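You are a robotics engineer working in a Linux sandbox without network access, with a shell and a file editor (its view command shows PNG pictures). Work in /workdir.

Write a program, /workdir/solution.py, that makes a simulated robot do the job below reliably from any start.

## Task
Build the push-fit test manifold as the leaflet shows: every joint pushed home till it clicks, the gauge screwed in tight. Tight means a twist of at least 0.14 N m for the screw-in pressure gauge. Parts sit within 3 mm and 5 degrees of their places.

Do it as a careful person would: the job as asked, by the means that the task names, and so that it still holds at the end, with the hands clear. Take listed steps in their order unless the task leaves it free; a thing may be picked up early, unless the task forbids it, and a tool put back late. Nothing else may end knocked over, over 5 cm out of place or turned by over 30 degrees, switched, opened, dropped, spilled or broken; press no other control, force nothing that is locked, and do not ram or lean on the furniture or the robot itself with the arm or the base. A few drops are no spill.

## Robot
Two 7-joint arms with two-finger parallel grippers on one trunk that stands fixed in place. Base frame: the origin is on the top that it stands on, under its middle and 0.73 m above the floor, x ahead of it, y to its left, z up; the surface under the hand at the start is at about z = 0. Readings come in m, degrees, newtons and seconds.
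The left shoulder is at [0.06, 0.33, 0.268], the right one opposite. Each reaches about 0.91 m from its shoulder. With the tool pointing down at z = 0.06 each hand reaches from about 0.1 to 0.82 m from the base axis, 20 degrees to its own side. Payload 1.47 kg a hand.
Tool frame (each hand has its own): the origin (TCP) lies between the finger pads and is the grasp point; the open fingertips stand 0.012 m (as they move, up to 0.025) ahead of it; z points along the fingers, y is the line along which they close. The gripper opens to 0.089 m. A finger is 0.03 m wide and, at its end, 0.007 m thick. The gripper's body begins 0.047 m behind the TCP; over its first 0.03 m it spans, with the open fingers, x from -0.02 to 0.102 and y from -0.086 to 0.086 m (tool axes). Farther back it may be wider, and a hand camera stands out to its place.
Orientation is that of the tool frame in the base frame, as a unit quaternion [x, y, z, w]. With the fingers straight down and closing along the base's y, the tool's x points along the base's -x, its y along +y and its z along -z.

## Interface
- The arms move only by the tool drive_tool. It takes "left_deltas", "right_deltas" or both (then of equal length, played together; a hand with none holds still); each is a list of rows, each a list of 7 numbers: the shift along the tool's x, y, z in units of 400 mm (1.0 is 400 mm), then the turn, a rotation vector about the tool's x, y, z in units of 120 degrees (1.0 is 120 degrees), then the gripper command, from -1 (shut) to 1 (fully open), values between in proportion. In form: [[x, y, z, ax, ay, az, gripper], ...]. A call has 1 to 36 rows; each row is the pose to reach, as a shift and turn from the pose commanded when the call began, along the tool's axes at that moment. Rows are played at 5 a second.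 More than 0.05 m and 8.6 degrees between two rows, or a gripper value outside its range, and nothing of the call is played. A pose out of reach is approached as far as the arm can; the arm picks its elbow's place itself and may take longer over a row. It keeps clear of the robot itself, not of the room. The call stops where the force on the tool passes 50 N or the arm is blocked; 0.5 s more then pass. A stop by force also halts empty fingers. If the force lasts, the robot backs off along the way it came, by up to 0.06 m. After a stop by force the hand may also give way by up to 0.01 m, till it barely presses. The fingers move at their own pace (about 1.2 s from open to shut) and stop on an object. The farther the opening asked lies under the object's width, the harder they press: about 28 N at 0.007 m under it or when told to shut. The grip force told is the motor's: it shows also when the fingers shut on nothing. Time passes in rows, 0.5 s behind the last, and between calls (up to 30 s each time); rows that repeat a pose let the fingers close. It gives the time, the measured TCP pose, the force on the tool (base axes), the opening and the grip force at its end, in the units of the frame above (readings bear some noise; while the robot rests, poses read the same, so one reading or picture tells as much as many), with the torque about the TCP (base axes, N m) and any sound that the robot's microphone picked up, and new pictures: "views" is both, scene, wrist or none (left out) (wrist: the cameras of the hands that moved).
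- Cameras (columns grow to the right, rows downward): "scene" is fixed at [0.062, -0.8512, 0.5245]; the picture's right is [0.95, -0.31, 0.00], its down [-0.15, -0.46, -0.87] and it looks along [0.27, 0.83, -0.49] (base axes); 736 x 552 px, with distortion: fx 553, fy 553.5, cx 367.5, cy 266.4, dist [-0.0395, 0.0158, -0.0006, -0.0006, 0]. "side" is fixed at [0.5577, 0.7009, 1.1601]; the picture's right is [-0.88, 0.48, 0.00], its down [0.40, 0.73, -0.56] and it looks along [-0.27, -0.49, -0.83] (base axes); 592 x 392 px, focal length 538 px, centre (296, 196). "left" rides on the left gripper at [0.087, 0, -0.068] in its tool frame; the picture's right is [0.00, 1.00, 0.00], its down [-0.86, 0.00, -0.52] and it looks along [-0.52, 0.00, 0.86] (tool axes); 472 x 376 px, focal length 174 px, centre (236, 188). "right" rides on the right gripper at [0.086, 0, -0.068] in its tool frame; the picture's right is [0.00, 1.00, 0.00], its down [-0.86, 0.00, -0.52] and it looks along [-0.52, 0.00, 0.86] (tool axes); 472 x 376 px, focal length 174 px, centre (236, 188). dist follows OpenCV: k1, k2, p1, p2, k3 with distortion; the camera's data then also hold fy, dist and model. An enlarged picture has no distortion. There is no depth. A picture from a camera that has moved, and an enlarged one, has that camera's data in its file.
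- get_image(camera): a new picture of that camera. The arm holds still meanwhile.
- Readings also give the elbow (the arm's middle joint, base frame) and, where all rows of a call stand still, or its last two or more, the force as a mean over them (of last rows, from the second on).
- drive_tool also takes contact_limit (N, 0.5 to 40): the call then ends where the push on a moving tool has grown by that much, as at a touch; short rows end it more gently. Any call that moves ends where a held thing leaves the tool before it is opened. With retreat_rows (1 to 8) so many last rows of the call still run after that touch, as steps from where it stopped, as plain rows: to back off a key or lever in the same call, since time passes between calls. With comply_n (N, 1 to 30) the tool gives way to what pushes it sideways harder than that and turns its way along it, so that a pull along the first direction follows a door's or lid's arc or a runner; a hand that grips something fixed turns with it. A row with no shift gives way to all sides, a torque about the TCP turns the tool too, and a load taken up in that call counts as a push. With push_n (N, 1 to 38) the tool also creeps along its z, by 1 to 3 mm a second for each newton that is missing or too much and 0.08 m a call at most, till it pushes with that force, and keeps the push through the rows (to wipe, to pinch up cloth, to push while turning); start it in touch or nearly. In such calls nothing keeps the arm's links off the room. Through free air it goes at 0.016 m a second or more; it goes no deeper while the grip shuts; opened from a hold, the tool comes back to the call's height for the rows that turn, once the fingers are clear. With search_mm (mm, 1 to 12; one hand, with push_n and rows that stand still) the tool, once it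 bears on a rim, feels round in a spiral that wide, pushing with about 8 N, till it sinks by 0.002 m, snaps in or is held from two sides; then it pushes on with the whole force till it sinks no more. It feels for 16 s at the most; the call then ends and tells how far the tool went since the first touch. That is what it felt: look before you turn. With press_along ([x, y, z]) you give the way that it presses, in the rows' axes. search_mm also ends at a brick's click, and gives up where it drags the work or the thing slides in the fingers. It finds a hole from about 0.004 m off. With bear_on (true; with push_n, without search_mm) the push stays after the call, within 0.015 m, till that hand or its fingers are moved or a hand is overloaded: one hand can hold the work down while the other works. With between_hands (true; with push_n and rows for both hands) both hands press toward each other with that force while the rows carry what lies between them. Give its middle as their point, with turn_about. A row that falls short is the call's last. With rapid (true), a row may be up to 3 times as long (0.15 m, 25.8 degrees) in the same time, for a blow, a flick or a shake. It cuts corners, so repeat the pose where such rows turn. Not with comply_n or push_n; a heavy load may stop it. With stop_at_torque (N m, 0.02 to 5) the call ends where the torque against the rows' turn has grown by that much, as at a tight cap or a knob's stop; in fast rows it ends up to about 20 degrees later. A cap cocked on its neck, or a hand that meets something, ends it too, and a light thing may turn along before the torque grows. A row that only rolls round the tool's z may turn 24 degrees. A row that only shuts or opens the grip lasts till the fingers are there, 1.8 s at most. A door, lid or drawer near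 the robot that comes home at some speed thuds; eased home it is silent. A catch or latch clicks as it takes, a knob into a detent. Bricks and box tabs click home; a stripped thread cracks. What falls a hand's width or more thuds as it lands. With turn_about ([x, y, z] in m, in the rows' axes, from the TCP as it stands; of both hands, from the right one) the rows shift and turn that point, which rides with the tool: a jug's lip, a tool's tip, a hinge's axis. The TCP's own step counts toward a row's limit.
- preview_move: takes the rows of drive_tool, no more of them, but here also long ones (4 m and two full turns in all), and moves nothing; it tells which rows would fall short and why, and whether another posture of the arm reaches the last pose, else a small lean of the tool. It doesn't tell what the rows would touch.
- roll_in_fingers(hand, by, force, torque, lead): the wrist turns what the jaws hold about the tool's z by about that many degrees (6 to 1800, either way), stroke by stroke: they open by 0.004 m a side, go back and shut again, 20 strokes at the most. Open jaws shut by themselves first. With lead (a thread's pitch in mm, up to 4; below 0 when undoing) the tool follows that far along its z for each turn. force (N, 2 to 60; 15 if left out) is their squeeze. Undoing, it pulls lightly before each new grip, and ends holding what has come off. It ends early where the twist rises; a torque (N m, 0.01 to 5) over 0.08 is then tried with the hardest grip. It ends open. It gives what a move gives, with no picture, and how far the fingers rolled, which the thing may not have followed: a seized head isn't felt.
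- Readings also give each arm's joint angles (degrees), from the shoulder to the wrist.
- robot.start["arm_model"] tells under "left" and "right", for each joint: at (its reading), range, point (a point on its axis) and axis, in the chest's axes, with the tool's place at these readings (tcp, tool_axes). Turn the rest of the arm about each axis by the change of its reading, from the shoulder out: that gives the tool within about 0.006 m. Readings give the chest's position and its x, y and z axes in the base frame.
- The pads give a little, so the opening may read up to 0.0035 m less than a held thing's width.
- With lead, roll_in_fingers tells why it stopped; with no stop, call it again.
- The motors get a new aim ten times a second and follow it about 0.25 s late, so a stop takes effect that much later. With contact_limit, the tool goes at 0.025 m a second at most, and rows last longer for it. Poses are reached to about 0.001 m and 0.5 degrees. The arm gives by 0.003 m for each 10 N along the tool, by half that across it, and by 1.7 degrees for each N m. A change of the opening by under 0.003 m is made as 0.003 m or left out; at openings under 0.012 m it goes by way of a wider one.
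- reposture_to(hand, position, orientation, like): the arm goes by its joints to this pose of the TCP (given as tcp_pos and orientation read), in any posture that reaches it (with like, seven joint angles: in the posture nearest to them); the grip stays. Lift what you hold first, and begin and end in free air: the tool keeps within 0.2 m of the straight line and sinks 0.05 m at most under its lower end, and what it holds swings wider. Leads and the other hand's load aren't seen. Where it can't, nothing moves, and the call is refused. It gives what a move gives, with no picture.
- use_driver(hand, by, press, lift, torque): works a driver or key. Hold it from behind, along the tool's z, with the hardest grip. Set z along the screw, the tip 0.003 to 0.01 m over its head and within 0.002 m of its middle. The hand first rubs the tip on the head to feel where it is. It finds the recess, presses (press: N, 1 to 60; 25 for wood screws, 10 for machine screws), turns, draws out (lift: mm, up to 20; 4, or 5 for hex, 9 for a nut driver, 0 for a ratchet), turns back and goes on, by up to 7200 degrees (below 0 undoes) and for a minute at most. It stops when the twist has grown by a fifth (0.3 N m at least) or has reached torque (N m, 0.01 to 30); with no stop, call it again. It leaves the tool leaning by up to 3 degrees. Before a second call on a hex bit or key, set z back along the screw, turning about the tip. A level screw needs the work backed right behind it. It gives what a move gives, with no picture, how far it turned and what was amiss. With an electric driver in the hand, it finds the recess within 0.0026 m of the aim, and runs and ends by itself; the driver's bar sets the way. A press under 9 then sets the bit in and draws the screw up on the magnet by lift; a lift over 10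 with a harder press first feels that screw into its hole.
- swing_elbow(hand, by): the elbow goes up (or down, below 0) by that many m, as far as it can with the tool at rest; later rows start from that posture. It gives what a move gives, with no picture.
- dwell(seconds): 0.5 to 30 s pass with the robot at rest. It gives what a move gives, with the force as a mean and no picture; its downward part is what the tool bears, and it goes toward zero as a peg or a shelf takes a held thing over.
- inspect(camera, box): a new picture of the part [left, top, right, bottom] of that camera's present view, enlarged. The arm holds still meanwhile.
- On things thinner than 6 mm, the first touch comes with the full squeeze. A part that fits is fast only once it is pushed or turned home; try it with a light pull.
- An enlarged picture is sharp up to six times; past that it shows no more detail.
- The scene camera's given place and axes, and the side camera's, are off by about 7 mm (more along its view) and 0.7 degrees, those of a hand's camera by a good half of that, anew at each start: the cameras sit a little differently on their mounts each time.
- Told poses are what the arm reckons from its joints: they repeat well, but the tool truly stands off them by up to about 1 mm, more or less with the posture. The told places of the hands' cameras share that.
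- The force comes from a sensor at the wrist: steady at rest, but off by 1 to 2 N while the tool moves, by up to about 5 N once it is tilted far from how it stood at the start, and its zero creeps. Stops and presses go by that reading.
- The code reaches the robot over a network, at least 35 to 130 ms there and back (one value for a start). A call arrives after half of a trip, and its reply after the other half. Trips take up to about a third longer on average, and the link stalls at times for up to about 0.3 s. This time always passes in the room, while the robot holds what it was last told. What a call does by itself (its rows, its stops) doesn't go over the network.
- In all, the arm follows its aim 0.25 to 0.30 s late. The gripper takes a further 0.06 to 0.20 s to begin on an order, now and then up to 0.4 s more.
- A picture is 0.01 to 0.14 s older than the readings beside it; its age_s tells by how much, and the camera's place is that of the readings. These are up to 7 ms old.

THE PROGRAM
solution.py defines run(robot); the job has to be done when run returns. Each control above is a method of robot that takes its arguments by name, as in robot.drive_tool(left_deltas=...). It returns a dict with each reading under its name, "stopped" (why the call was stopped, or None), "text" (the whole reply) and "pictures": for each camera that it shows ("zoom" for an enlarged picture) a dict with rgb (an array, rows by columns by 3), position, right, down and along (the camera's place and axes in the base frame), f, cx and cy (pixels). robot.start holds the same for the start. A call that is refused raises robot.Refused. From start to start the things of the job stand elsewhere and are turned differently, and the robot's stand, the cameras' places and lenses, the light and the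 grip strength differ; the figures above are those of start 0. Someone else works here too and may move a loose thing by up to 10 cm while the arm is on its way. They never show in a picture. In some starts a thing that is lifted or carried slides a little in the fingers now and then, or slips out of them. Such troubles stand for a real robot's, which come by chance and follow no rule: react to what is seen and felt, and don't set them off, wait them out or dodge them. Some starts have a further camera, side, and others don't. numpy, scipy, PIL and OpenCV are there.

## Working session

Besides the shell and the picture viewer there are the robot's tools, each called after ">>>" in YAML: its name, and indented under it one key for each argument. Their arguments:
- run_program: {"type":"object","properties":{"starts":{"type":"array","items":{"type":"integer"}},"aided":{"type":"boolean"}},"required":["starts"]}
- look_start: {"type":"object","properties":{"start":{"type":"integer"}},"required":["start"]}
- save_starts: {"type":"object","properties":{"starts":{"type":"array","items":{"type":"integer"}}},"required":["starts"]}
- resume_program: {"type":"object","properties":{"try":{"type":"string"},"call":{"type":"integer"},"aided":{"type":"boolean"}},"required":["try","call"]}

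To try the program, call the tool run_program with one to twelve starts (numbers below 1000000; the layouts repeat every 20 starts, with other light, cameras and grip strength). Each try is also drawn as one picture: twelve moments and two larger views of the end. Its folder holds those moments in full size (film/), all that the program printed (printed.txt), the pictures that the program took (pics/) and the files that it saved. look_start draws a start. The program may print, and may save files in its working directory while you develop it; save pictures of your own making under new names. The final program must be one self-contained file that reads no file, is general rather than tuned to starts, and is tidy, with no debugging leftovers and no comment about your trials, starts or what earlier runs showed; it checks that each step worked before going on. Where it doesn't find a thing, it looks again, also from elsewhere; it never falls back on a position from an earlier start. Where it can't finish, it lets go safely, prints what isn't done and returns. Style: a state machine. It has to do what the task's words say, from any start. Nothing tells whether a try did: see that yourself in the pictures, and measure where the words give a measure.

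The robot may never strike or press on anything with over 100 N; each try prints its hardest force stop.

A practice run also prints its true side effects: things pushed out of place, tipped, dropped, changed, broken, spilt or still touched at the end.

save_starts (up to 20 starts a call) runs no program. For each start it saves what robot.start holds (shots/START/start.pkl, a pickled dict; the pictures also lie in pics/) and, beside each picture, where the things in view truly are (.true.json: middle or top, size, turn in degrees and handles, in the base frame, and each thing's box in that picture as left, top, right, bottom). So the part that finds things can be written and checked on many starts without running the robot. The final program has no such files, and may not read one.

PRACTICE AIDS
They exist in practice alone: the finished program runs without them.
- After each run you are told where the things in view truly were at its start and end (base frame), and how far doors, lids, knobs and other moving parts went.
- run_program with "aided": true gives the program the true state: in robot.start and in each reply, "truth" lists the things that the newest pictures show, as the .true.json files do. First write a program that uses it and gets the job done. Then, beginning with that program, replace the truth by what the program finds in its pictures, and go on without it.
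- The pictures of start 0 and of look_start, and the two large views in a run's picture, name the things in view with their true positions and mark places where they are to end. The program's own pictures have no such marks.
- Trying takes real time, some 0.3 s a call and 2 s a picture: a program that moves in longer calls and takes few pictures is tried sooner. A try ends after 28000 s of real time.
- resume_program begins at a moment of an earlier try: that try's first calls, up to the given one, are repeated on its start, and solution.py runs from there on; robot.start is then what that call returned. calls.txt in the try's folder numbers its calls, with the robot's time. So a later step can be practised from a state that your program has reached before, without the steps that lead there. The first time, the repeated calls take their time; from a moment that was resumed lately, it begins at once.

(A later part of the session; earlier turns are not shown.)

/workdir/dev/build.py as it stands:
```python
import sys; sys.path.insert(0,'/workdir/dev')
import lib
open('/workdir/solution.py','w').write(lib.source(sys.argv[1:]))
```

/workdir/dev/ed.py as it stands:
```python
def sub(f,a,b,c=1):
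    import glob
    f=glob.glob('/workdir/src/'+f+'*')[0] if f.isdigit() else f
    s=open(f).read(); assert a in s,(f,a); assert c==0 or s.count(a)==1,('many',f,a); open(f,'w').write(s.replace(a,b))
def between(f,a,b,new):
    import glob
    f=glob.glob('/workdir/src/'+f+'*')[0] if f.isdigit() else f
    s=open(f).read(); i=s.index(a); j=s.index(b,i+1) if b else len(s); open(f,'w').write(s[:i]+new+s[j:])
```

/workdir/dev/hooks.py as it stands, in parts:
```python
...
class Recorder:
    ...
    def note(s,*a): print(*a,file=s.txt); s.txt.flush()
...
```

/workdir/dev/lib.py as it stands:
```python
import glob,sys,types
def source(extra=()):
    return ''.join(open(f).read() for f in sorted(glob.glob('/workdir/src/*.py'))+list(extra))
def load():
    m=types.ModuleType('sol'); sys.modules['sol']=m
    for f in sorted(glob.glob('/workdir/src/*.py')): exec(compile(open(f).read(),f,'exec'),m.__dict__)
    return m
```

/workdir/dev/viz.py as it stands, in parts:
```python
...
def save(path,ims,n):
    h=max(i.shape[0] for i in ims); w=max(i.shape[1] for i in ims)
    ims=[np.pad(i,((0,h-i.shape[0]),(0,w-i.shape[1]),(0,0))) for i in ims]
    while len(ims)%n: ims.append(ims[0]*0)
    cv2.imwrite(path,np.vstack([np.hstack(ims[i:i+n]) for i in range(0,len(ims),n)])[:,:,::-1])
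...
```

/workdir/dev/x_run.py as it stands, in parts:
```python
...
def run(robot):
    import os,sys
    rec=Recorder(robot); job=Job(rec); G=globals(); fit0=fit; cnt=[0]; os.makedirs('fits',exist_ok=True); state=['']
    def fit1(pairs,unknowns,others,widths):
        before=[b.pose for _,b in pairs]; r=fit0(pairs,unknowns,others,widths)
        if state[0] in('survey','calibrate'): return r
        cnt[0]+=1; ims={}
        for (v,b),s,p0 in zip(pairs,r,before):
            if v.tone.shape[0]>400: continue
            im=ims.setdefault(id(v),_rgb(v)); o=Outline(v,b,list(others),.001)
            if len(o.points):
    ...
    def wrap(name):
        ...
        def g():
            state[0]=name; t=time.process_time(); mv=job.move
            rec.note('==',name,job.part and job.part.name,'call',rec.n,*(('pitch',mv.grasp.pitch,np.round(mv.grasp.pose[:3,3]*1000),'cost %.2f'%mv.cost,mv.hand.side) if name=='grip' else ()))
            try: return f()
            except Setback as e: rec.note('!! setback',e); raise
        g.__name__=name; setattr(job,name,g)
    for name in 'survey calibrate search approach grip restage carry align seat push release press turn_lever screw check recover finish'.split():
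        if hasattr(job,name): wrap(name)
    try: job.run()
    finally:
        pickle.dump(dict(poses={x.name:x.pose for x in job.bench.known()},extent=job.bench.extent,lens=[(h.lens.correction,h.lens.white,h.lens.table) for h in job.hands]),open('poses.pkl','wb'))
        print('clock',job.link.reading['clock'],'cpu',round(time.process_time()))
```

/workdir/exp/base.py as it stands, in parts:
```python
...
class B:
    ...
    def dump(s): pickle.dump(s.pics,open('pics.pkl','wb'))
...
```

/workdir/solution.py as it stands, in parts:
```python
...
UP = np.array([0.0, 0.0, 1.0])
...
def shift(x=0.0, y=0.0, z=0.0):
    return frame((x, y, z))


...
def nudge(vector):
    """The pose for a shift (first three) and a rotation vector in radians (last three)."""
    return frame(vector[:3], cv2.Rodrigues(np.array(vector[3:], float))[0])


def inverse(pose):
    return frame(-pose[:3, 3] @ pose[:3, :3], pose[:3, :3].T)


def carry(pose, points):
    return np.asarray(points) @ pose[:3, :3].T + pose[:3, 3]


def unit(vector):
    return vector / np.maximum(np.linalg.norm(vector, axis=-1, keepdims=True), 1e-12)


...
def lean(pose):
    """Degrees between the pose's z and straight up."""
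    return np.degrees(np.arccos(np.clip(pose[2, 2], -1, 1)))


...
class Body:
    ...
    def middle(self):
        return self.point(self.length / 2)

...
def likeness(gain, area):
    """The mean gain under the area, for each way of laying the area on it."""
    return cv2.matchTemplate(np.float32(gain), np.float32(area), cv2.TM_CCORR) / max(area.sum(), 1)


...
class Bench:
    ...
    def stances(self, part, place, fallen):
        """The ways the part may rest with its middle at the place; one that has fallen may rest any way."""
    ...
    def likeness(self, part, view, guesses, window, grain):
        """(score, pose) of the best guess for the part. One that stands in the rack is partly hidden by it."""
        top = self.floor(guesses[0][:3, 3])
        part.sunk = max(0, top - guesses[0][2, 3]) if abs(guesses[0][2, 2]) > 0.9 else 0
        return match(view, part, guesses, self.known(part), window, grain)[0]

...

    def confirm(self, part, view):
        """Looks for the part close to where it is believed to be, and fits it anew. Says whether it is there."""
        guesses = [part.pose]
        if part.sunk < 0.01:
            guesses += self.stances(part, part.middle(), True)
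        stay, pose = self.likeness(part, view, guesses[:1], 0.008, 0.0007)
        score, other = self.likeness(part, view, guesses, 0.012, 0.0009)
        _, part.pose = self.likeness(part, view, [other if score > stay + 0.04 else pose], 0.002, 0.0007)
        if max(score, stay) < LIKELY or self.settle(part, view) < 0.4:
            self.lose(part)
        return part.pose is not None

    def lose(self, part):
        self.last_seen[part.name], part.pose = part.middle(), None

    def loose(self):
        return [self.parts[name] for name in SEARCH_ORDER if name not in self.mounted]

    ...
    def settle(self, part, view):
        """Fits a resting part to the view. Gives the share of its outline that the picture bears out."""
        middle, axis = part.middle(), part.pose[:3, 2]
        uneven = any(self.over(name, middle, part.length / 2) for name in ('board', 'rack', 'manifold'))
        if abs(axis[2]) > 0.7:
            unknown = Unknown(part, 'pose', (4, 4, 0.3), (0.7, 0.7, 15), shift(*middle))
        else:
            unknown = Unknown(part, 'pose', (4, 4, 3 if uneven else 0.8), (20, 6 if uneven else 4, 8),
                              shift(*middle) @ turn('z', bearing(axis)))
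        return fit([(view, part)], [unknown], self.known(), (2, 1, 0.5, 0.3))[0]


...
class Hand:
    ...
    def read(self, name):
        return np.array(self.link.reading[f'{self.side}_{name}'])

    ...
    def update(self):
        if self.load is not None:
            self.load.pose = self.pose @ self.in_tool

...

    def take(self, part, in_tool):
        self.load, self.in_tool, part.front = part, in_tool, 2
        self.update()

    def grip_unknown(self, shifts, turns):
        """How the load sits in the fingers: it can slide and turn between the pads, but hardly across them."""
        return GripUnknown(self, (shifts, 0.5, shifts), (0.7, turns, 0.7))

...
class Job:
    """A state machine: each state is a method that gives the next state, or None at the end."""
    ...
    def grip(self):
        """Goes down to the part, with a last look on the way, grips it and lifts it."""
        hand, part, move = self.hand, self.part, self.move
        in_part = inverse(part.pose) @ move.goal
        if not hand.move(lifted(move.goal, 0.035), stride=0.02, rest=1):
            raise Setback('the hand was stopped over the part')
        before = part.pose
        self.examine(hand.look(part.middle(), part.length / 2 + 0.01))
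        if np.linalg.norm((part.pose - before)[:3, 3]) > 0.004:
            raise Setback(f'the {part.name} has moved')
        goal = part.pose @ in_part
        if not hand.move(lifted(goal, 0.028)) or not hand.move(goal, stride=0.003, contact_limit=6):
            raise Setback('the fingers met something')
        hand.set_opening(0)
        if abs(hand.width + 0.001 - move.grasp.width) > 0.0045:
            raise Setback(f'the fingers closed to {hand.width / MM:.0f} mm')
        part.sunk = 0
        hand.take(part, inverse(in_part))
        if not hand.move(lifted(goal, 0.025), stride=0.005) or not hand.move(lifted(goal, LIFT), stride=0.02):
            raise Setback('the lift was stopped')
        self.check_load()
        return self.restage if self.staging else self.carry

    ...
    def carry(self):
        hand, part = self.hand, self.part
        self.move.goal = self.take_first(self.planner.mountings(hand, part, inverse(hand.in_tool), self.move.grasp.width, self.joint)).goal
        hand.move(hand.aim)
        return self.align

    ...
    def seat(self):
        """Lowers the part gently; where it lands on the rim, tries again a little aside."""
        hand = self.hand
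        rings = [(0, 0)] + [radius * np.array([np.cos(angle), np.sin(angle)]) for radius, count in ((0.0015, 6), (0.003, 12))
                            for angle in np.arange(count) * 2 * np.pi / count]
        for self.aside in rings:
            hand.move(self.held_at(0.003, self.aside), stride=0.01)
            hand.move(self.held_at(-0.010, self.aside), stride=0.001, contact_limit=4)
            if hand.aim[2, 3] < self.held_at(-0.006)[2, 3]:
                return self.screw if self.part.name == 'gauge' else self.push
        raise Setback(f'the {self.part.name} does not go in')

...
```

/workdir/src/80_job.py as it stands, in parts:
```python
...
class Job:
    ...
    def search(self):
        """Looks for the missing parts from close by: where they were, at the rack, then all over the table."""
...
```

>>> run_program:
  starts: [46,47]

```text
start 46: the program ran to its end; ended at 100 s after 41 calls; force stops 0; side effects: none; picture: runs/011_start46/film.png
truly, at the start (base frame, m): red-taped copper pipe middle [0.295, 0.335, 0.07], turned -90.0 degrees; blue-taped copper pipe middle [0.295, 0.275, 0.043], turned -90.0 degrees; green-taped copper pipe middle [0.215, 0.335, 0.055], turned -90.0 degrees; push-fit gauge fitting middle [0.289, -0.522, 0.013], turned -167.0 degrees; screw-in pressure gauge middle [0.344, -0.23, 0.022], turned 67.0 degrees; push-fit relief valve middle [0.277, -0.183, 0.013], turned 96.0 degrees; push-fit shut-off valve middle [0.292, 0.029, 0.011], turned -150.0 degrees; yellow-taped copper pipe middle [0.147, 0.009, 0.008], turned -3.0 degrees; push-fit stop end middle [0.06, -0.207, 0.016], turned -133.0 degrees; leaflet middle [0.523, 0.047, 0.133], turned -88.0 degrees
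truly, at the end (base frame, m): red-taped copper pipe middle [0.295, 0.335, 0.07], turned -90.0 degrees; blue-taped copper pipe middle [0.295, 0.275, 0.043], turned -90.0 degrees; green-taped copper pipe middle [0.215, 0.335, 0.055], turned -90.0 degrees; push-fit gauge fitting middle [0.289, -0.522, 0.013], turned -167.0 degrees; screw-in pressure gauge middle [0.344, -0.23, 0.022], turned 67.0 degrees; push-fit relief valve middle [0.277, -0.183, 0.013], turned 96.0 degrees; push-fit shut-off valve middle [0.292, 0.029, 0.011], turned -150.0 degrees; yellow-taped copper pipe middle [0.147, 0.009, 0.008], turned -3.0 degrees; push-fit stop end middle [0.06, -0.207, 0.016], turned -133.0 degrees; leaflet middle [0.523, 0.047, 0.133], turned -88.0 degrees
approach: the red pipe is no longer where it was
clock 100.1 cpu 46

start 47: the program ran to its end; ended at 158 s after 79 calls; force stops 0; side effects: none; picture: runs/011_start47/film.png
truly, at the start (base frame, m): red-taped copper pipe middle [0.345, 0.285, 0.07], turned -90.0 degrees; blue-taped copper pipe middle [0.345, 0.225, 0.043], turned -90.0 degrees; green-taped copper pipe middle [0.265, 0.285, 0.055], turned -90.0 degrees; push-fit gauge fitting middle [0.411, -0.532, 0.013], turned -95.0 degrees; screw-in pressure gauge middle [0.467, -0.315, 0.022], turned 73.0 degrees; push-fit relief valve middle [0.377, -0.203, 0.012], turned -166.0 degrees; push-fit shut-off valve middle [0.213, -0.277, 0.015], turned 90.0 degrees; yellow-taped copper pipe middle [0.365, -0.079, 0.008], turned -32.0 degrees; push-fit stop end middle [0.188, -0.376, 0.016], turned -48.0 degrees; leaflet middle [0.578, -0.001, 0.133], turned -91.0 degrees
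truly, at the end (base frame, m): red-taped copper pipe middle [0.265, -0.05, 0.117], turned -109.0 degrees; blue-taped copper pipe middle [0.345, 0.225, 0.043], turned -90.0 degrees; green-taped copper pipe middle [0.265, 0.285, 0.055], turned -90.0 degrees; push-fit gauge fitting middle [0.411, -0.532, 0.013], turned -95.0 degrees; screw-in pressure gauge middle [0.467, -0.315, 0.022], turned 73.0 degrees; push-fit relief valve middle [0.377, -0.203, 0.012], turned -166.0 degrees; push-fit shut-off valve middle [0.213, -0.277, 0.015], turned 90.0 degrees; yellow-taped copper pipe middle [0.365, -0.079, 0.008], turned -32.0 degrees; push-fit stop end middle [0.188, -0.376, 0.016], turned -48.0 degrees; leaflet middle [0.578, -0.001, 0.133], turned -91.0 degrees
red pipe clicked [-0.7  1.3]
approach: the blue pipe is no longer where it was
clock 157.9 cpu 58
```

```bash
cd /workdir && cat > dev/lg.sh <<'EOF'
#!/bin/bash
# usage: lg.sh rundir from [to]
sed -n "/$2/,/${3:-ZZZZ}/p" runs/$1/log.txt | sed 's/  */ /g; s/\[ /[/g; s/ \]/]/g' | cut -c1-${W:-230}
EOF
chmod +x dev/lg.sh; cat > dev/fm.py <<'EOF'
import sys,glob,cv2,numpy as np; sys.path.insert(0,'/workdir/dev'); import viz
fs=[]
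for a in sys.argv[2:]:
    d,r=a.split(':'); al=sorted(glob.glob(f'/workdir/runs/{d}/fit*.jpg'))
    for x in r.split(','):
        if x[0]=='-': fs+=al[int(x):]
        else:
            lo,hi=(x.split('-')+[x])[:2]; fs+=[f for f in al if int(lo)<=int(f[-8:-5])<=int(hi)]
viz.save('/workdir/view/a.png',[cv2.imread(f)[:,:,::-1] for f in fs],int(sys.argv[1]))
EOF
dev/lg.sh 011_start47 '== search'; dev/lg.sh 011_start46 '== approach'; python dev/fm.py 4 011_start47:-7 011_start46:-1
```

```text
== search red pipe call 33
34 repos l 0 t 80.9 [303.6 152.5 241.4] F [-0.4 -0.5 -0.6] T [0.09 -0.05 -0.03] w 0.0888 0.0 [49 -18 0 133 -16 85 -37] 
35 drive l 1 t 81.8 [303.7 152.1 241.4] F [-0.4 -0.5 -0.5] T [0.1 -0.04 -0.03] w 0.0888 0.0 
 fit 1 red pipe support 0.79 moved [-0.3 -2.7 -0.1] [-1.1 0.4 0.] at [343.8 281.5 4.9] lean 1.1
 fit 2 green pipe support 0.77 moved [0.3 -1.3 -0.1] [-0.8 -0. -0.2] at [264.4 282.7 4.9] lean 0.8
 fit 3 blue pipe support 0.75 moved [0.3 0. -0.1] [0.4 0. -0.1] at [344.5 224.2 4.9] lean 0.4
== approach red pipe call 36
37 drive r 1 t 88.5 [220.1 -519.8 430.] F [0.1 0.4 -0.1] T [-0.06 0.02 0.01] w 0.0347 0.2 
38 repos l 0 t 93.0 [219.7 520.1 429.9] F [-0.2 0.1 0.] T [-0.02 -0.03 0.] w 0.0888 0.0 [-42 -30 0 109 -7 112 151] 
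39 repos r 0 t 94.8 [509. -379.5 390.9] F [0.1 0.6 0.1] T [-0.09 0.02 0.] w 0.0347 0.0 [-9 4 8 85 -9 100 156] 
40 repos r 0 t 97.7 [346.1 282.4 205.6] F [0. 0.3 -0.3] T [-0.05 0.02 0.] w 0.0347 0.1 [65 49 1 48 -1 84 140] 
41 drive r 1 t 99.3 [344.8 283.5 205.4] F [-0.1 0.2 0.1] T [-0.04 -0.01 0.] w 0.0347 0.1 
 fit 4 red pipe support 0.69 moved [1.2 0.1 -0.1] [-0. -0.4 3.5] at [345.2 283.3 4.8] lean 1.1
43 drive r 1 t 104.2 [344.9 285.1 205.6] F [0.1 0.1 0.] T [-0.02 0.02 0.] w 0.0347 0.0 
 fit 5 red pipe support 0.69 moved [0.5 0.1 -0.1] [-0. -0. 0.3] at [345.1 283.2 4.6] lean 1.1
== grip red pipe call 44 pitch 0 [-0. 0. 100.] cost 0.28 right
45 drive r 5 t 106.4 [344.9 285.1 139.8] F [-0.1 0.7 0.] T [-0.1 0. 0.] w 0.0347 0.2 
 fit 6 red pipe support 0.68 moved [0.3 -0.2 -0.6] [-0.2 -0. 0.1] at [345.2 283.8 4.] lean 1.3
47 drive r 1 t 108.0 [344.8 285.4 132.3] F [0. 0.5 -0.3] T [-0.07 -0.01 0.01] w 0.0347 0.0 
48 drive r 10 {'contact_limit': 6} t 110.7 [345. 286.1 104.6] F [-0.1 0.9 0.2] T [-0.14 -0.02 0.] w 0.0347 0.1 
49 drive r 1 t 112.1 [345. 286. 104.3] F [-0.1 0.6 -0.1] T [-0.09 -0.03 0.] w 0.0143 28.3 
50 drive r 6 t 113.9 [344.7 285.7 129.6] F [-0.4 0.8 -0.4] T [-0.12 -0.05 0.] w 0.0143 28.2 
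51 drive r 4 t 115.7 [344.9 285.8 203.8] F [-0.1 0.6 0.] T [-0.09 -0.01 0.] w 0.0143 27.8 
 fit 7 red pipe support 0.60 moved [-0.8 2.5 0.1] [0.4 0.1 -0.] at [344.2 286.1 103.6] lean 0.9
== carry red pipe call 52
53 repos r 0 t 118.9 [264.1 -53.2 193.9] F [0. 0.7 -0.5] T [-0.12 0.01 0.] w 0.0143 26.7 [51 -22 2 144 1 58 146] 
54 drive r 1 t 119.8 [263.9 -52.9 194.2] F [-0.1 0.7 -0.5] T [-0.11 -0.01 0.01] w 0.0143 28.6 
== align red pipe call 54
 fit 8 red pipe support 0.77 moved [0.1 -0.5 -0.1] [0.3 -0. -0.] at [263.9 -51.5 94.] lean 0.3
 fit 8 manifold support 0.66 moved [0.5 0.9 0.3] [0. 0. 0.] at [264.8 -49.9 0.3] lean 0.0
56 drive r 2 t 121.3 [264.3 -50.8 194.8] F [0. 0.4 -0.5] T [-0.08 0. 0.] w 0.0143 27.6 
 fit 9 red pipe support 0.77 moved [-0.4 -0.3 -0.1] [0.3 0. 0.] at [263.9 -49.7 94.5] lean 0.7
 fit 9 manifold support 0.66 moved [0.3 0.6 0.2] [0. 0. 0.] at [264.6 -50.2 0.2] lean 0.0
58 drive r 2 t 122.9 [264.4 -50.7 194.7] F [-0.2 0.6 -0.3] T [-0.09 -0.02 0.] w 0.0143 27.7 
 fit 10 red pipe support 0.79 moved [-0.2 0.3 -0.3] [0.2 0. -0.] at [263.7 -50.1 94.1] lean 0.4
 fit 10 manifold support 0.66 moved [0.2 0.7 0.3] [0. 0. 0.] at [264.5 -50.1 0.3] lean 0.0
60 drive r 2 t 124.5 [265.4 -49.7 194.5] F [-0.2 0.7 -0.3] T [-0.11 -0.02 0.] w 0.0143 27.7 
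== seat red pipe call 60
61 drive r 2 t 125.5 [264.7 -49.9 176.] F [-0.2 0.6 -0.2] T [-0.1 -0.03 0.01] w 0.0143 27.5 
62 drive r 13 {'contact_limit': 4} t 128.1 [264.8 -49.2 168.6] F [-0.2 0.8 -0.4] T [-0.07 -0.02 0.] w 0.0143 27.9 stopped in row 10 (right hand): the force on the tool changed by as much as was asked; the commanded pose now lies o
63 drive r 1 t 128.9 [266.8 -51.1 176.4] F [0. 0.6 -0.3] T [-0.09 0. 0.] w 0.0143 28.0 
64 drive r 13 {'contact_limit': 4} t 131.2 [266.4 -50.2 170.1] F [-0.5 0.9 0.2] T [-0.01 0.06 0.01] w 0.0143 27.8 stopped in row 9 (right hand): the force on the tool changed by as much as was asked; the commanded pose now lies on
65 drive r 1 t 132.1 [265.2 -49.1 176.7] F [-0.1 0.7 -0.7] T [-0.11 -0.01 -0.01] w 0.0143 28.0 
66 drive r 13 {'contact_limit': 4} t 134.5 [265.4 -48.7 169.1] F [-0.3 0.1 0.1] T [-0.07 0.06 0.] w 0.0143 28.2 stopped in row 9 (right hand): the force on the tool changed by as much as was asked; the commanded pose now lies on t
67 drive r 1 t 135.4 [264.2 -48.8 176.2] F [0. 0.4 -0.6] T [-0.05 0.01 0.] w 0.0143 27.8 
68 drive r 13 {'contact_limit': 4} t 138.6 [264.8 -49.2 163.5] F [0. 0.6 -0.3] T [-0.08 0. 0.] w 0.0143 27.7 
== push red pipe call 68
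69 drive r 3 {'contact_limit': 10} t 139.8 [265. -48.9 158.] F [-0.3 0.4 -0.3] T [-0.06 -0.04 0.] w 0.0143 28.6 
70 drive r 11 {'contact_limit': 30} t 142.6 [265. -48.3 152.2] F [-1.3 -2. 10.1] T [-0.24 0.08 0.] w 0.0143 27.7 
71 drive r 5 {'contact_limit': 30} t 144.2 [265.4 -48.1 151.] F [-5.1 -4.1 17.] T [-0.05 0.25 0.] w 0.0143 27.9 ['heard: snap']
== release red pipe call 71
72 drive r 4 t 145.7 [264.8 -48.8 151.] F [0.6 1.5 -5.1] T [0.11 -0.04 0.] w 0.0143 27.8 
73 drive r 1 t 147.3 [264.9 -48.7 151.] F [-0.1 0.2 0.2] T [-0.04 -0.02 0.] w 0.0272 0.0 
74 drive r 4 t 148.7 [264.6 -47.5 203.7] F [-0.2 0.3 0.] T [-0.06 -0.03 -0.01] w 0.0272 0.0 
== approach blue pipe call 74
75 drive r 1 t 153.9 [264.5 -47.6 203.2] F [0. 0.6 -0.2] T [-0.09 0. -0.01] w 0.0353 0.2 
76 repos r 0 t 155.0 [264.6 -47.6 263.3] F [-0.1 0.5 0.] T [-0.08 -0.01 0.] w 0.0353 0.1 [48 -24 6 134 1 71 147] 
77 repos r 0 t 157.1 [344. 224.5 156.4] F [-0.2 0.3 0.3] T [-0.03 -0.03 0.01] w 0.0353 0.0 [63 33 0 83 0 63 138] 
78 drive r 1 t 157.9 [344.2 224. 156.4] F [-0.2 0.2 0.1] T [-0.02 -0.03 0.] w 0.0353 0.0 
!! setback the blue pipe is no longer where it was
== recover blue pipe call 79
== approach red pipe call 35
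36 drive r 1 t 90.5 [219.8 -520.1 429.7] F [-0.1 0.1 -0.3] T [0. -0.02 -0.01] w 0.0345 0.0 
37 repos l 0 t 95.1 [220.1 519.6 429.9] F [0.3 0.1 -0.3] T [-0.02 0.07 -0.01] w 0.0888 0.0 [-43 -29 0 109 -7 113 150] 
38 repos r 0 t 97.4 [410.2 48.8 582.2] F [-0.5 0.4 -0.4] T [-0.03 -0.07 -0.05] w 0.0345 0.0 [26 -10 20 83 -3 70 78] 
39 repos r 0 t 99.2 [291. 333. 202.7] F [-0.6 -0.2 0.] T [0.02 -0.09 -0.02] w 0.0345 0.0 [72 38 2 72 -10 57 32] 
40 drive r 1 t 100.1 [291. 332.8 203.8] F [-0.3 0.1 -0.1] T [-0.03 -0.04 -0.02] w 0.0345 0.0 
!! setback the red pipe is no longer where it was
== recover red pipe call 41
```

View /workdir/view/a.png

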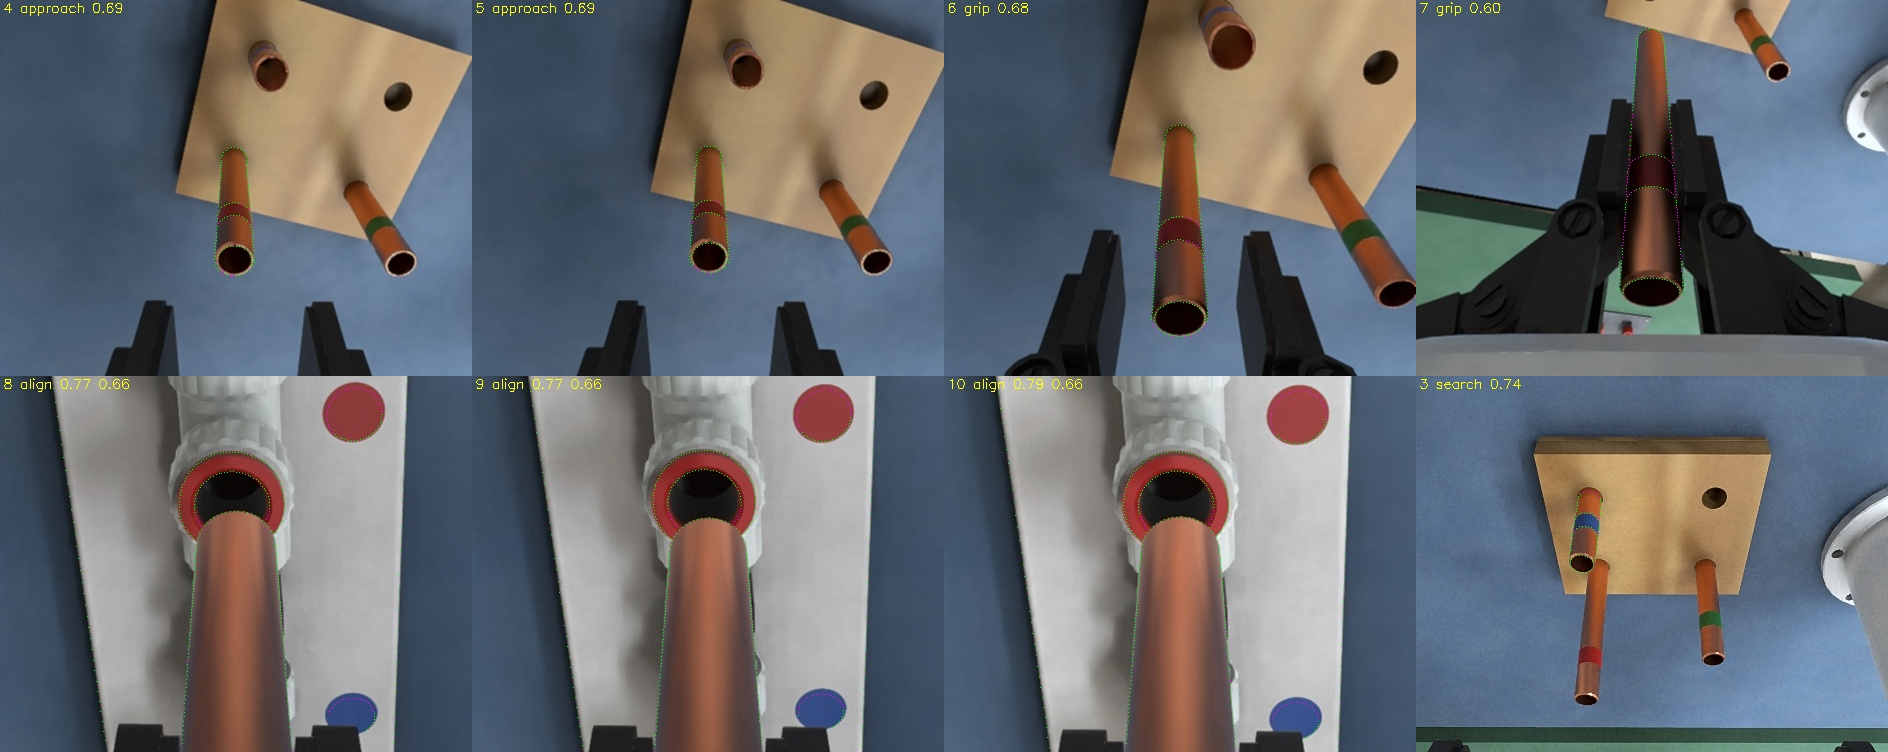

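```bash
cd /workdir && grep -n "^62 " runs/011_start47/log.txt | cut -c150-700; sed -n '58,63p' runs/011_start47/calls.txt | cut -c1-200; cd dev && python - <<'EOF'
from ed import *
between('50',"    def confirm(","    def lose(",'''    def confirm(self, part, view):
        """Looks for the part close to where it is believed to be, and fits it anew. Says whether it is there."""
        guesses = [part.pose] + (self.stances(part, part.middle(), True) if part.sunk < 0.01 else [])
        fitted = []
        for bonus, (score, pose) in ((0.05, self.likeness(part, view, guesses[:1], 0.006, 0.0007)),
                                     (0.00, self.likeness(part, view, guesses, 0.014, 0.0009))):
            _, part.pose = self.likeness(part, view, [pose], 0.002, 0.0007)
            support = self.settle(part, view)
            score = self.likeness(part, view, [part.pose], 0.001, 0.0007)[0]
            fitted += [(score + support + bonus, part.pose, part.sunk)] * (support > 0.4 and score + support > 0.35)
        if fitted:
            _, part.pose, part.sunk = max(fitted, key=lambda entry: entry[0])
        else:
            self.lose(part)
        return bool(fitted)

''')
sub('50',"(4, 4, 0.3), (0.7, 0.7, 15), shift(*middle))","(4, 4, 0.3), (0.2, 0.2, 15), shift(*middle))")
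sub('60',"(shifts, 0.5, shifts), (0.7, turns, 0.7))","(shifts, 0.5, shifts), (0.25, turns, 0.25))")
sub('60',"""    def take(self, part, in_tool):
        self.load, self.in_tool, part.front = part, in_tool, 2
""","""    def take(self, part):
        \"\"\"The closing pads have centred the part and laid its axis along them.\"\"\"
        in_tool = inverse(self.pose) @ part.pose
        axis = in_tool[:3, 2]
        if abs(axis[1]) < 0.7:
            held = carry(in_tool, UP * (-in_tool[:3, 3] @ axis))
            swing = nudge(np.r_[0, 0, 0, np.cross(axis, unit(axis * (1, 0, 1)))])
            in_tool = shift(*held * (1, 0, 1)) @ swing @ shift(*-held) @ in_tool
        self.load, self.in_tool, part.front, part.sunk = part, in_tool, 2, 0
""")
sub('80',"        part.sunk = 0\n        hand.take(part, inverse(in_part))\n","        hand.take(part)\n")
s=open('x_run.py').read()
s=s.replace("    rec=Recorder(robot); job=Job(rec);","""    rec=Recorder(robot); snap=SNAP and pickle.loads(zlib.decompress(base64.b64decode(SNAP)))
    if snap:
        rec.n=snap['n']; rec.start=dict(snap['reading']); rec.start.update({k:v for k,v in robot.start.items() if k!='pictures'}); rec.start['pictures']={s:dict(f=f,cx=c[0],cy=c[1],rgb=np.zeros((376,472,3))) for s,(f,c) in snap['cams'].items()}
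    job=Job(rec);""")
s=s.replace("            try: return f()","            pickle.dump(take_snap(job,name,rec.n),open(f'snap{rec.n}_{name}.pkl','wb'))\n            try: return f()")
s=s.replace("    try: job.run()\n","""    play0=Hand.play
    def play(h,poses,**o):
        r=play0(h,poses,**o)
        if h.load is not None and state[0] in('align','seat','push','release','exp') and hasattr(job,'seen'):
            rec.note('      end-mouth',np.round((h.load.pose[:3,3]-job.seen.mouth)*1000,1),'aimed',np.round(((poses[-1]@h.in_tool)[:3,3]-job.seen.mouth)*1000,1),'lean %.1f'%lean(h.load.pose))
        return r
    Hand.play=play
    if snap:
        put_snap(job,snap); job.survey=getattr(job,snap['state'])
        if 'experiment' in G: state[0]='exp'; job.survey=lambda: experiment(job,rec)
    try: job.run()
""")
s+='''
import zlib,base64
def _enc(job,v):
    if isinstance(v,Hand): return ('@hand',v.side)
    if isinstance(v,Body): return ('@body',v.name)
    if isinstance(v,(Joint,Grasp,Move)): return ('@obj',type(v).__name__,{k:_enc(job,x) for k,x in v.__dict__.items()})
    return v
def _dec(job,v):
    if isinstance(v,tuple) and len(v) and isinstance(v[0],str):
        if v[0]=='@hand': return job.hands[v[1]=='left']
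        if v[0]=='@body': return (job.bench.parts|job.bench.fixtures)[v[1]]
        if v[0]=='@obj': return globals()[v[1]](**{k:_dec(job,x) for k,x in v[2].items()})
    return v
def take_snap(job,state,n):
    b=job.bench
    return dict(state=state,n=n,reading={k:v for k,v in job.link.reading.items() if k!='pictures'},cams={h.side:(h.focal,h.centre) for h in job.hands},clicks=job.link.clicks,
      job={k:_enc(job,v) for k,v in job.__dict__.items() if k not in('link','bench','hands','planner','overviews') and not callable(v)},
      bench={k:v for k,v in b.__dict__.items() if k not in('parts','fixtures')},bodies={k:(x.pose,x.sunk,x.front) for k,x in (b.parts|b.fixtures).items()},
      hands=[({k:_enc(job,v) for k,v in h.__dict__.items() if k not in('link','other','arm','lens')},dict(h.lens.__dict__)) for h in job.hands])
def put_snap(job,s):
    b=job.bench; b.__dict__.update(s['bench']); job.link.clicks=s['clicks']
    for k,(p,su,fr) in s['bodies'].items(): x=(b.parts|b.fixtures)[k]; x.pose,x.sunk,x.front=p,su,fr
    job.__dict__.update({k:_dec(job,v) for k,v in s['job'].items()})
    for h,(d,l) in zip(job.hands,s['hands']): h.__dict__.update({k:_dec(job,v) for k,v in d.items()}); h.lens.__dict__.update(l)
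'''
open('x_run.py','w').write(s)
open('build.py','w').write('''import sys,glob,zlib,base64; sys.path.insert(0,'/workdir/dev')
import lib
# build.py [dbg] [rundir:snapname] [extra files]
a=sys.argv[1:]; extra=[]; tail=''
if a and a[0]=='dbg':
    extra=['/workdir/dev/hooks.py','/workdir/dev/x_run.py']; a=a[1:]; snap=None
    if a and ':' in a[0]:
        d,c=a[0].split(':'); f=sorted(glob.glob(f'/workdir/runs/{d}/snap{c}*.pkl'))[0]; print(f); snap=base64.b64encode(zlib.compress(open(f,'rb').read())).decode(); a=a[1:]
    tail=f'\\nSNAP={snap!r}\\n'
open('/workdir/solution.py','w').write(lib.source(extra+a)+tail)
''')
sub('80',"stride=0.001, contact_limit=4)\n            if hand.aim","stride=0.001, contact_limit=10)\n            if hand.aim")
EOF
cd ..; python dev/build.py dbg
```

```text
nd): the force on the tool changed by as much as was asked; the commanded pose now lies on the row's line, as far along as the tool got ["stopped in row 10 (right hand): the force on the tool changed by as much as was asked; the commanded pose now lies on the row's line, as far along as the tool got"]
58 122.9 s drive_tool
59 123.0 s inspect
60 124.5 s drive_tool
61 125.5 s drive_tool
62 128.1 s drive_tool
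63 128.9 s drive_tool
```

>>> run_program:
  starts: [46,47]

```text
start 46: the program ran to its end; ended at 457 s after 271 calls; force stops 0; side effects: push gauge is still touched; picture: runs/012_start46/film.png
truly, at the start (base frame, m): red-taped copper pipe middle [0.295, 0.335, 0.07], turned -90.0 degrees; blue-taped copper pipe middle [0.295, 0.275, 0.043], turned -90.0 degrees; green-taped copper pipe middle [0.215, 0.335, 0.055], turned -90.0 degrees; push-fit gauge fitting middle [0.289, -0.522, 0.013], turned -167.0 degrees; screw-in pressure gauge middle [0.344, -0.23, 0.022], turned 67.0 degrees; push-fit relief valve middle [0.277, -0.183, 0.013], turned 96.0 degrees; push-fit shut-off valve middle [0.292, 0.029, 0.011], turned -150.0 degrees; yellow-taped copper pipe middle [0.147, 0.009, 0.008], turned -3.0 degrees; push-fit stop end middle [0.06, -0.207, 0.016], turned -133.0 degrees; leaflet middle [0.523, 0.047, 0.133], turned -88.0 degrees
truly, at the end (base frame, m): red-taped copper pipe middle [0.215, 0.0, 0.117], turned -24.0 degrees; blue-taped copper pipe middle [0.215, 0.095, 0.09], turned -75.0 degrees; green-taped copper pipe middle [0.215, -0.095, 0.102], turned -16.0 degrees; push-fit gauge fitting middle [0.215, 0.0, 0.183], turned -15.0 degrees; screw-in pressure gauge middle [0.215, -0.001, 0.22], turned 96.0 degrees; push-fit relief valve middle [0.277, -0.183, 0.013], turned 96.0 degrees; push-fit shut-off valve middle [0.292, 0.029, 0.011], turned -150.0 degrees; yellow-taped copper pipe middle [0.147, 0.009, 0.008], turned -3.0 degrees; push-fit stop end middle [0.06, -0.207, 0.016], turned -133.0 degrees; leaflet middle [0.523, 0.047, 0.133], turned -88.0 degrees
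red pipe clicked [0. 0.]
blue pipe clicked [0. 0.]
green pipe clicked [-0.8 -1.3]
gauge fitting clicked [ 2.6 -1.5]
seat: the gauge does not go in
clock 456.9 cpu 67

start 47: the program ran to its end; ended at 467 s after 271 calls; force stops 0; side effects: push gauge is still touched; picture: runs/012_start47/film.png
truly, at the start (base frame, m): red-taped copper pipe middle [0.345, 0.285, 0.07], turned -90.0 degrees; blue-taped copper pipe middle [0.345, 0.225, 0.043], turned -90.0 degrees; green-taped copper pipe middle [0.265, 0.285, 0.055], turned -90.0 degrees; push-fit gauge fitting middle [0.411, -0.532, 0.013], turned -95.0 degrees; screw-in pressure gauge middle [0.467, -0.315, 0.022], turned 73.0 degrees; push-fit relief valve middle [0.377, -0.203, 0.012], turned -166.0 degrees; push-fit shut-off valve middle [0.213, -0.277, 0.015], turned 90.0 degrees; yellow-taped copper pipe middle [0.365, -0.079, 0.008], turned -32.0 degrees; push-fit stop end middle [0.188, -0.376, 0.016], turned -48.0 degrees; leaflet middle [0.578, -0.001, 0.133], turned -91.0 degrees
truly, at the end (base frame, m): red-taped copper pipe middle [0.265, -0.05, 0.117], turned -15.0 degrees; blue-taped copper pipe middle [0.265, 0.045, 0.091], turned -122.0 degrees; green-taped copper pipe middle [0.265, -0.145, 0.102], turned -60.0 degrees; push-fit gauge fitting middle [0.265, -0.05, 0.184], turned 107.0 degrees; screw-in pressure gauge middle [0.269, -0.05, 0.226], turned 171.0 degrees; push-fit relief valve middle [0.377, -0.203, 0.012], turned -166.0 degrees; push-fit shut-off valve middle [0.213, -0.277, 0.015], turned 90.0 degrees; yellow-taped copper pipe middle [0.365, -0.079, 0.008], turned -32.0 degrees; push-fit stop end middle [0.188, -0.376, 0.016], turned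 -48.0 degrees; leaflet middle [0.578, -0.001, 0.133], turned -91.0 degrees
red pipe NO CLICK [0. 0.]
blue pipe NO CLICK [-1.5 -2.6]
green pipe clicked [-0.8 -1.3]
gauge fitting clicked [0. 3.]
seat: the gauge does not go in
clock 466.5 cpu 55
```

```bash
cd /workdir; cat > dev/seatlog.py <<'EOF'
import sys,re
# condensed seat/push log
for d in sys.argv[1:]:
    L=open(f'/workdir/runs/{d}/log.txt').read().split('\n'); on=False; last=''
    for l in L:
        l=re.sub(r' +',' ',l).replace('[ ','[').replace(' ]',']')
        if l.startswith('=='):
            on=l.split()[1] in('seat','push','press')
            if on or l.split()[1]=='grip': print(l)
        elif on and 'drive' in l: last=l
        elif on and 'end-mouth' in l and 'contact' in last:
            print('  ',last.split()[0],l.replace(' end-mouth ',''),re.search(r"F \[.*?\]",last)[0],'STOP' if 'stopped' in last else '','SNAP' if 'snap' in last else '')
EOF
python dev/seatlog.py 012_start47 | head -64
```

```text
== grip red pipe call 42 pitch 0 [-0. 0. 100.] cost 0.68 right
== seat red pipe call 58
   60 [-0.3 -0.2 -10.1] aimed [0. 0. -10.] lean 0.2 F [-0.4 0.4 -0.3]  
== push red pipe call 60
   61 [-0.1 0.5 -15.2] aimed [0. 0. -15.] lean 0.2 F [-0.3 0.6 -0.3]  
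   62 [1.5 2.1 -20.] aimed [0. 0. -26.] lean 0.4 F [-2. -1. 11.2]  
   63 [2. 2.5 -20.1] aimed [0. 0. -30.] lean 0.6 F [-4.2 -4.1 19.5]  
== grip blue pipe call 71 pitch 0 [-0. 0. 51.] cost 0.33 right
== seat blue pipe call 87
   89 [0.5 0.7 -4.8] aimed [0. 0. -10.] lean 0.2 F [-0.1 0.2 0.3] STOP 
   91 [1.2 0. -5.1] aimed [1.5 0. -10.] lean 0.3 F [0. 0.1 1.1] STOP 
   93 [0.7 1.9 -5.] aimed [0.7 1.3 -10.] lean 0.3 F [-0.2 0.2 0.9] STOP 
   95 [-0.7 2. -5.2] aimed [-0.7 1.3 -10.] lean 0.2 F [0. 0.5 0.3] STOP 
   97 [-1.5 -0.7 -4.9] aimed [-1.5 0. -10.] lean 0.6 F [-0.2 0.3 0.9] STOP 
   99 [-0.5 -0.6 -5.] aimed [-0.8 -1.3 -10.] lean 0.2 F [0. -0.1 0.5] STOP 
   101 [0.7 -1.6 -5.2] aimed [0.7 -1.3 -10.] lean 0.2 F [0.2 0.2 0.7] STOP 
   103 [3.3 0.7 -3.9] aimed [3. 0. -10.] lean 0.4 F [0. 0.5 0.6] STOP 
   105 [2.1 1.6 -3.6] aimed [2.6 1.5 -10.] lean 0.2 F [-0.1 0. 1.1] STOP 
   107 [1.4 3.5 -4.] aimed [1.5 2.6 -10.] lean 0.2 F [0.1 -0.1 0.7] STOP 
   109 [0.4 3.1 -3.7] aimed [0. 3. -10.] lean 0.6 F [-0.4 0.1 0.8] STOP 
   111 [-1.5 3.3 -3.7] aimed [-1.5 2.6 -10.] lean 0.3 F [-0.3 0.1 0.6] STOP 
   113 [-2.3 1.3 -3.7] aimed [-2.6 1.5 -10.] lean 0.4 F [-0.3 -0.1 0.9] STOP 
   115 [-2.7 0.4 -3.6] aimed [-3. 0. -10.] lean 0.3 F [-0.4 -0.1 0.6] STOP 
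   117 [-2.6 -1. -3.8] aimed [-2.6 -1.5 -10.] lean 0.3 F [-0.1 -0.3 0.7] STOP 
   119 [-1.5 -3.8 -6.1] aimed [-1.5 -2.6 -10.] lean 0.2 F [-0.2 -0.6 0.7] STOP 
== push blue pipe call 119
   120 [-1.2 -3.5 -5.9] aimed [-1.5 -2.6 -15.] lean 0.3 F [-0.5 -0.6 0.6] STOP 
   121 [-1.1 -3.3 -14.2] aimed [-1.5 -2.6 -26.] lean 0.3 F [-0.3 -0.3 -0.1] STOP 
   122 [-1. -3. -14.8] aimed [-1.5 -2.6 -30.] lean 0.3 F [1.6 -1.6 0.6] STOP 
== grip green pipe call 129 pitch -15 [-6. 0. 68.] cost 0.87 right
== seat green pipe call 148
   150 [-0.5 0.1 -2.] aimed [0. 0. -10.] lean 0.1 F [-0.6 -0.1 0.7] STOP 
   152 [2.2 -0.3 -1.5] aimed [1.5 0. -10.] lean 0.4 F [0. -0.5 0.6] STOP 
   154 [0.1 1.4 -1.6] aimed [0.7 1.3 -10.] lean 0.1 F [-0.4 -0.2 0.4] STOP 
   156 [-0.5 0.9 -1.5] aimed [-0.7 1.3 -10.] lean 0.1 F [-0.6 -0.5 0.8] STOP 
   158 [-1.7 0.4 -1.8] aimed [-1.5 0. -10.] lean 0.1 F [-0.1 -0.4 0.7] STOP 
   160 [-1.5 -1.6 -9.7] aimed [-0.8 -1.3 -10.] lean 0.1 F [-0.6 -0.2 0.8]  
== push green pipe call 160
   161 [-1.5 -1.6 -10.6] aimed [-0.8 -1.3 -15.] lean 0.5 F [0.3 0.1 -0.4] STOP 
   162 [0.7 0.4 -20.3] aimed [-0.8 -1.3 -26.] lean 0.5 F [-2.4 0.5 12.2]  
   163 [1.7 1.5 -21.3] aimed [-0.8 -1.3 -30.] lean 0.6 F [-4.4 -0.9 19.4]  SNAP
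== grip gauge fitting call 171 pitch -60 [-14. 0. 6.] cost 0.50 right
== seat gauge fitting call 186
   188 [0.4 0.9 -0.4] aimed [0. 0. -10.] lean 0.2 F [-0.4 -0.3 1.5] STOP 
   190 [1.1 -0. 0.] aimed [1.5 0. -10.] lean 0.4 F [-0.4 -0.1 1.6] STOP 
   192 [1.2 1. -0.5] aimed [0.7 1.3 -10.] lean 0.5 F [-0.4 0.2 1.4] STOP 
   194 [0. 1.3 -0.9] aimed [-0.7 1.3 -10.] lean 0.3 F [-0.4 -0.2 0.2] STOP 
   196 [-0.7 -0.3 -0.3] aimed [-1.5 0. -10.] lean 0.3 F [-0.5 0.1 1.7] STOP 
   198 [-1.5 -1.7 -0.3] aimed [-0.7 -1.3 -10.] lean 0.2 F [-0.7 0.2 1.7] STOP 
   200 [1.2 -1.5 -0.2] aimed [0.7 -1.3 -10.] lean 0.2 F [-0.4 0.2 1.6] STOP 
   202 [3.6 0.4 -0.2] aimed [3. 0. -10.] lean 0.3 F [-0.5 0.2 1.7] STOP 
   204 [2.6 1.5 -0.6] aimed [2.6 1.5 -10.] lean 0.2 F [-0.6 -0.1 1.6] STOP 
   206 [2.9 2.2 -0.3] aimed [1.5 2.6 -10.] lean 0.2 F [-0.6 -0.1 1.5] STOP 
   208 [0.1 1.7 -10.2] aimed [0. 3. -10.] lean 0.4 F [-0.6 -0.1 0.2]  
== push gauge fitting call 208
   209 [0.2 2.1 -15.3] aimed [0. 3. -15.] lean 0.4 F [-0.4 0. 0.1]  
   210 [-0.4 3.5 -20.6] aimed [0. 3. -26.] lean 0.6 F [-3.3 -0.2 15.]  SNAP
== grip gauge call 218 pitch 0 [-0. 0. 36.] cost 0.56 right
== seat gauge call 233
   235 [0.5 0.7 0.1] aimed [0. 0. -10.] lean 0.3 F [-0.7 -0.1 1.2] STOP 
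   237 [0.8 -1.7 -4.6] aimed [1.5 0. -10.] lean 0.5 F [-1.1 -0.2 1.3] STOP 
   239 [0.7 0.8 -1.7] aimed [0.7 1.3 -10.] lean 0.2 F [-1.2 -1.6 0.6] STOP 
   241 [0.3 1.2 -4.4] aimed [-0.7 1.3 -10.] lean 0.1 F [-0.6 -1.6 1.] STOP 
   243 [-0.5 0.3 -4.] aimed [-1.5 0. -10.] lean 0.8 F [1.7 -1.4 0.8] STOP 
```

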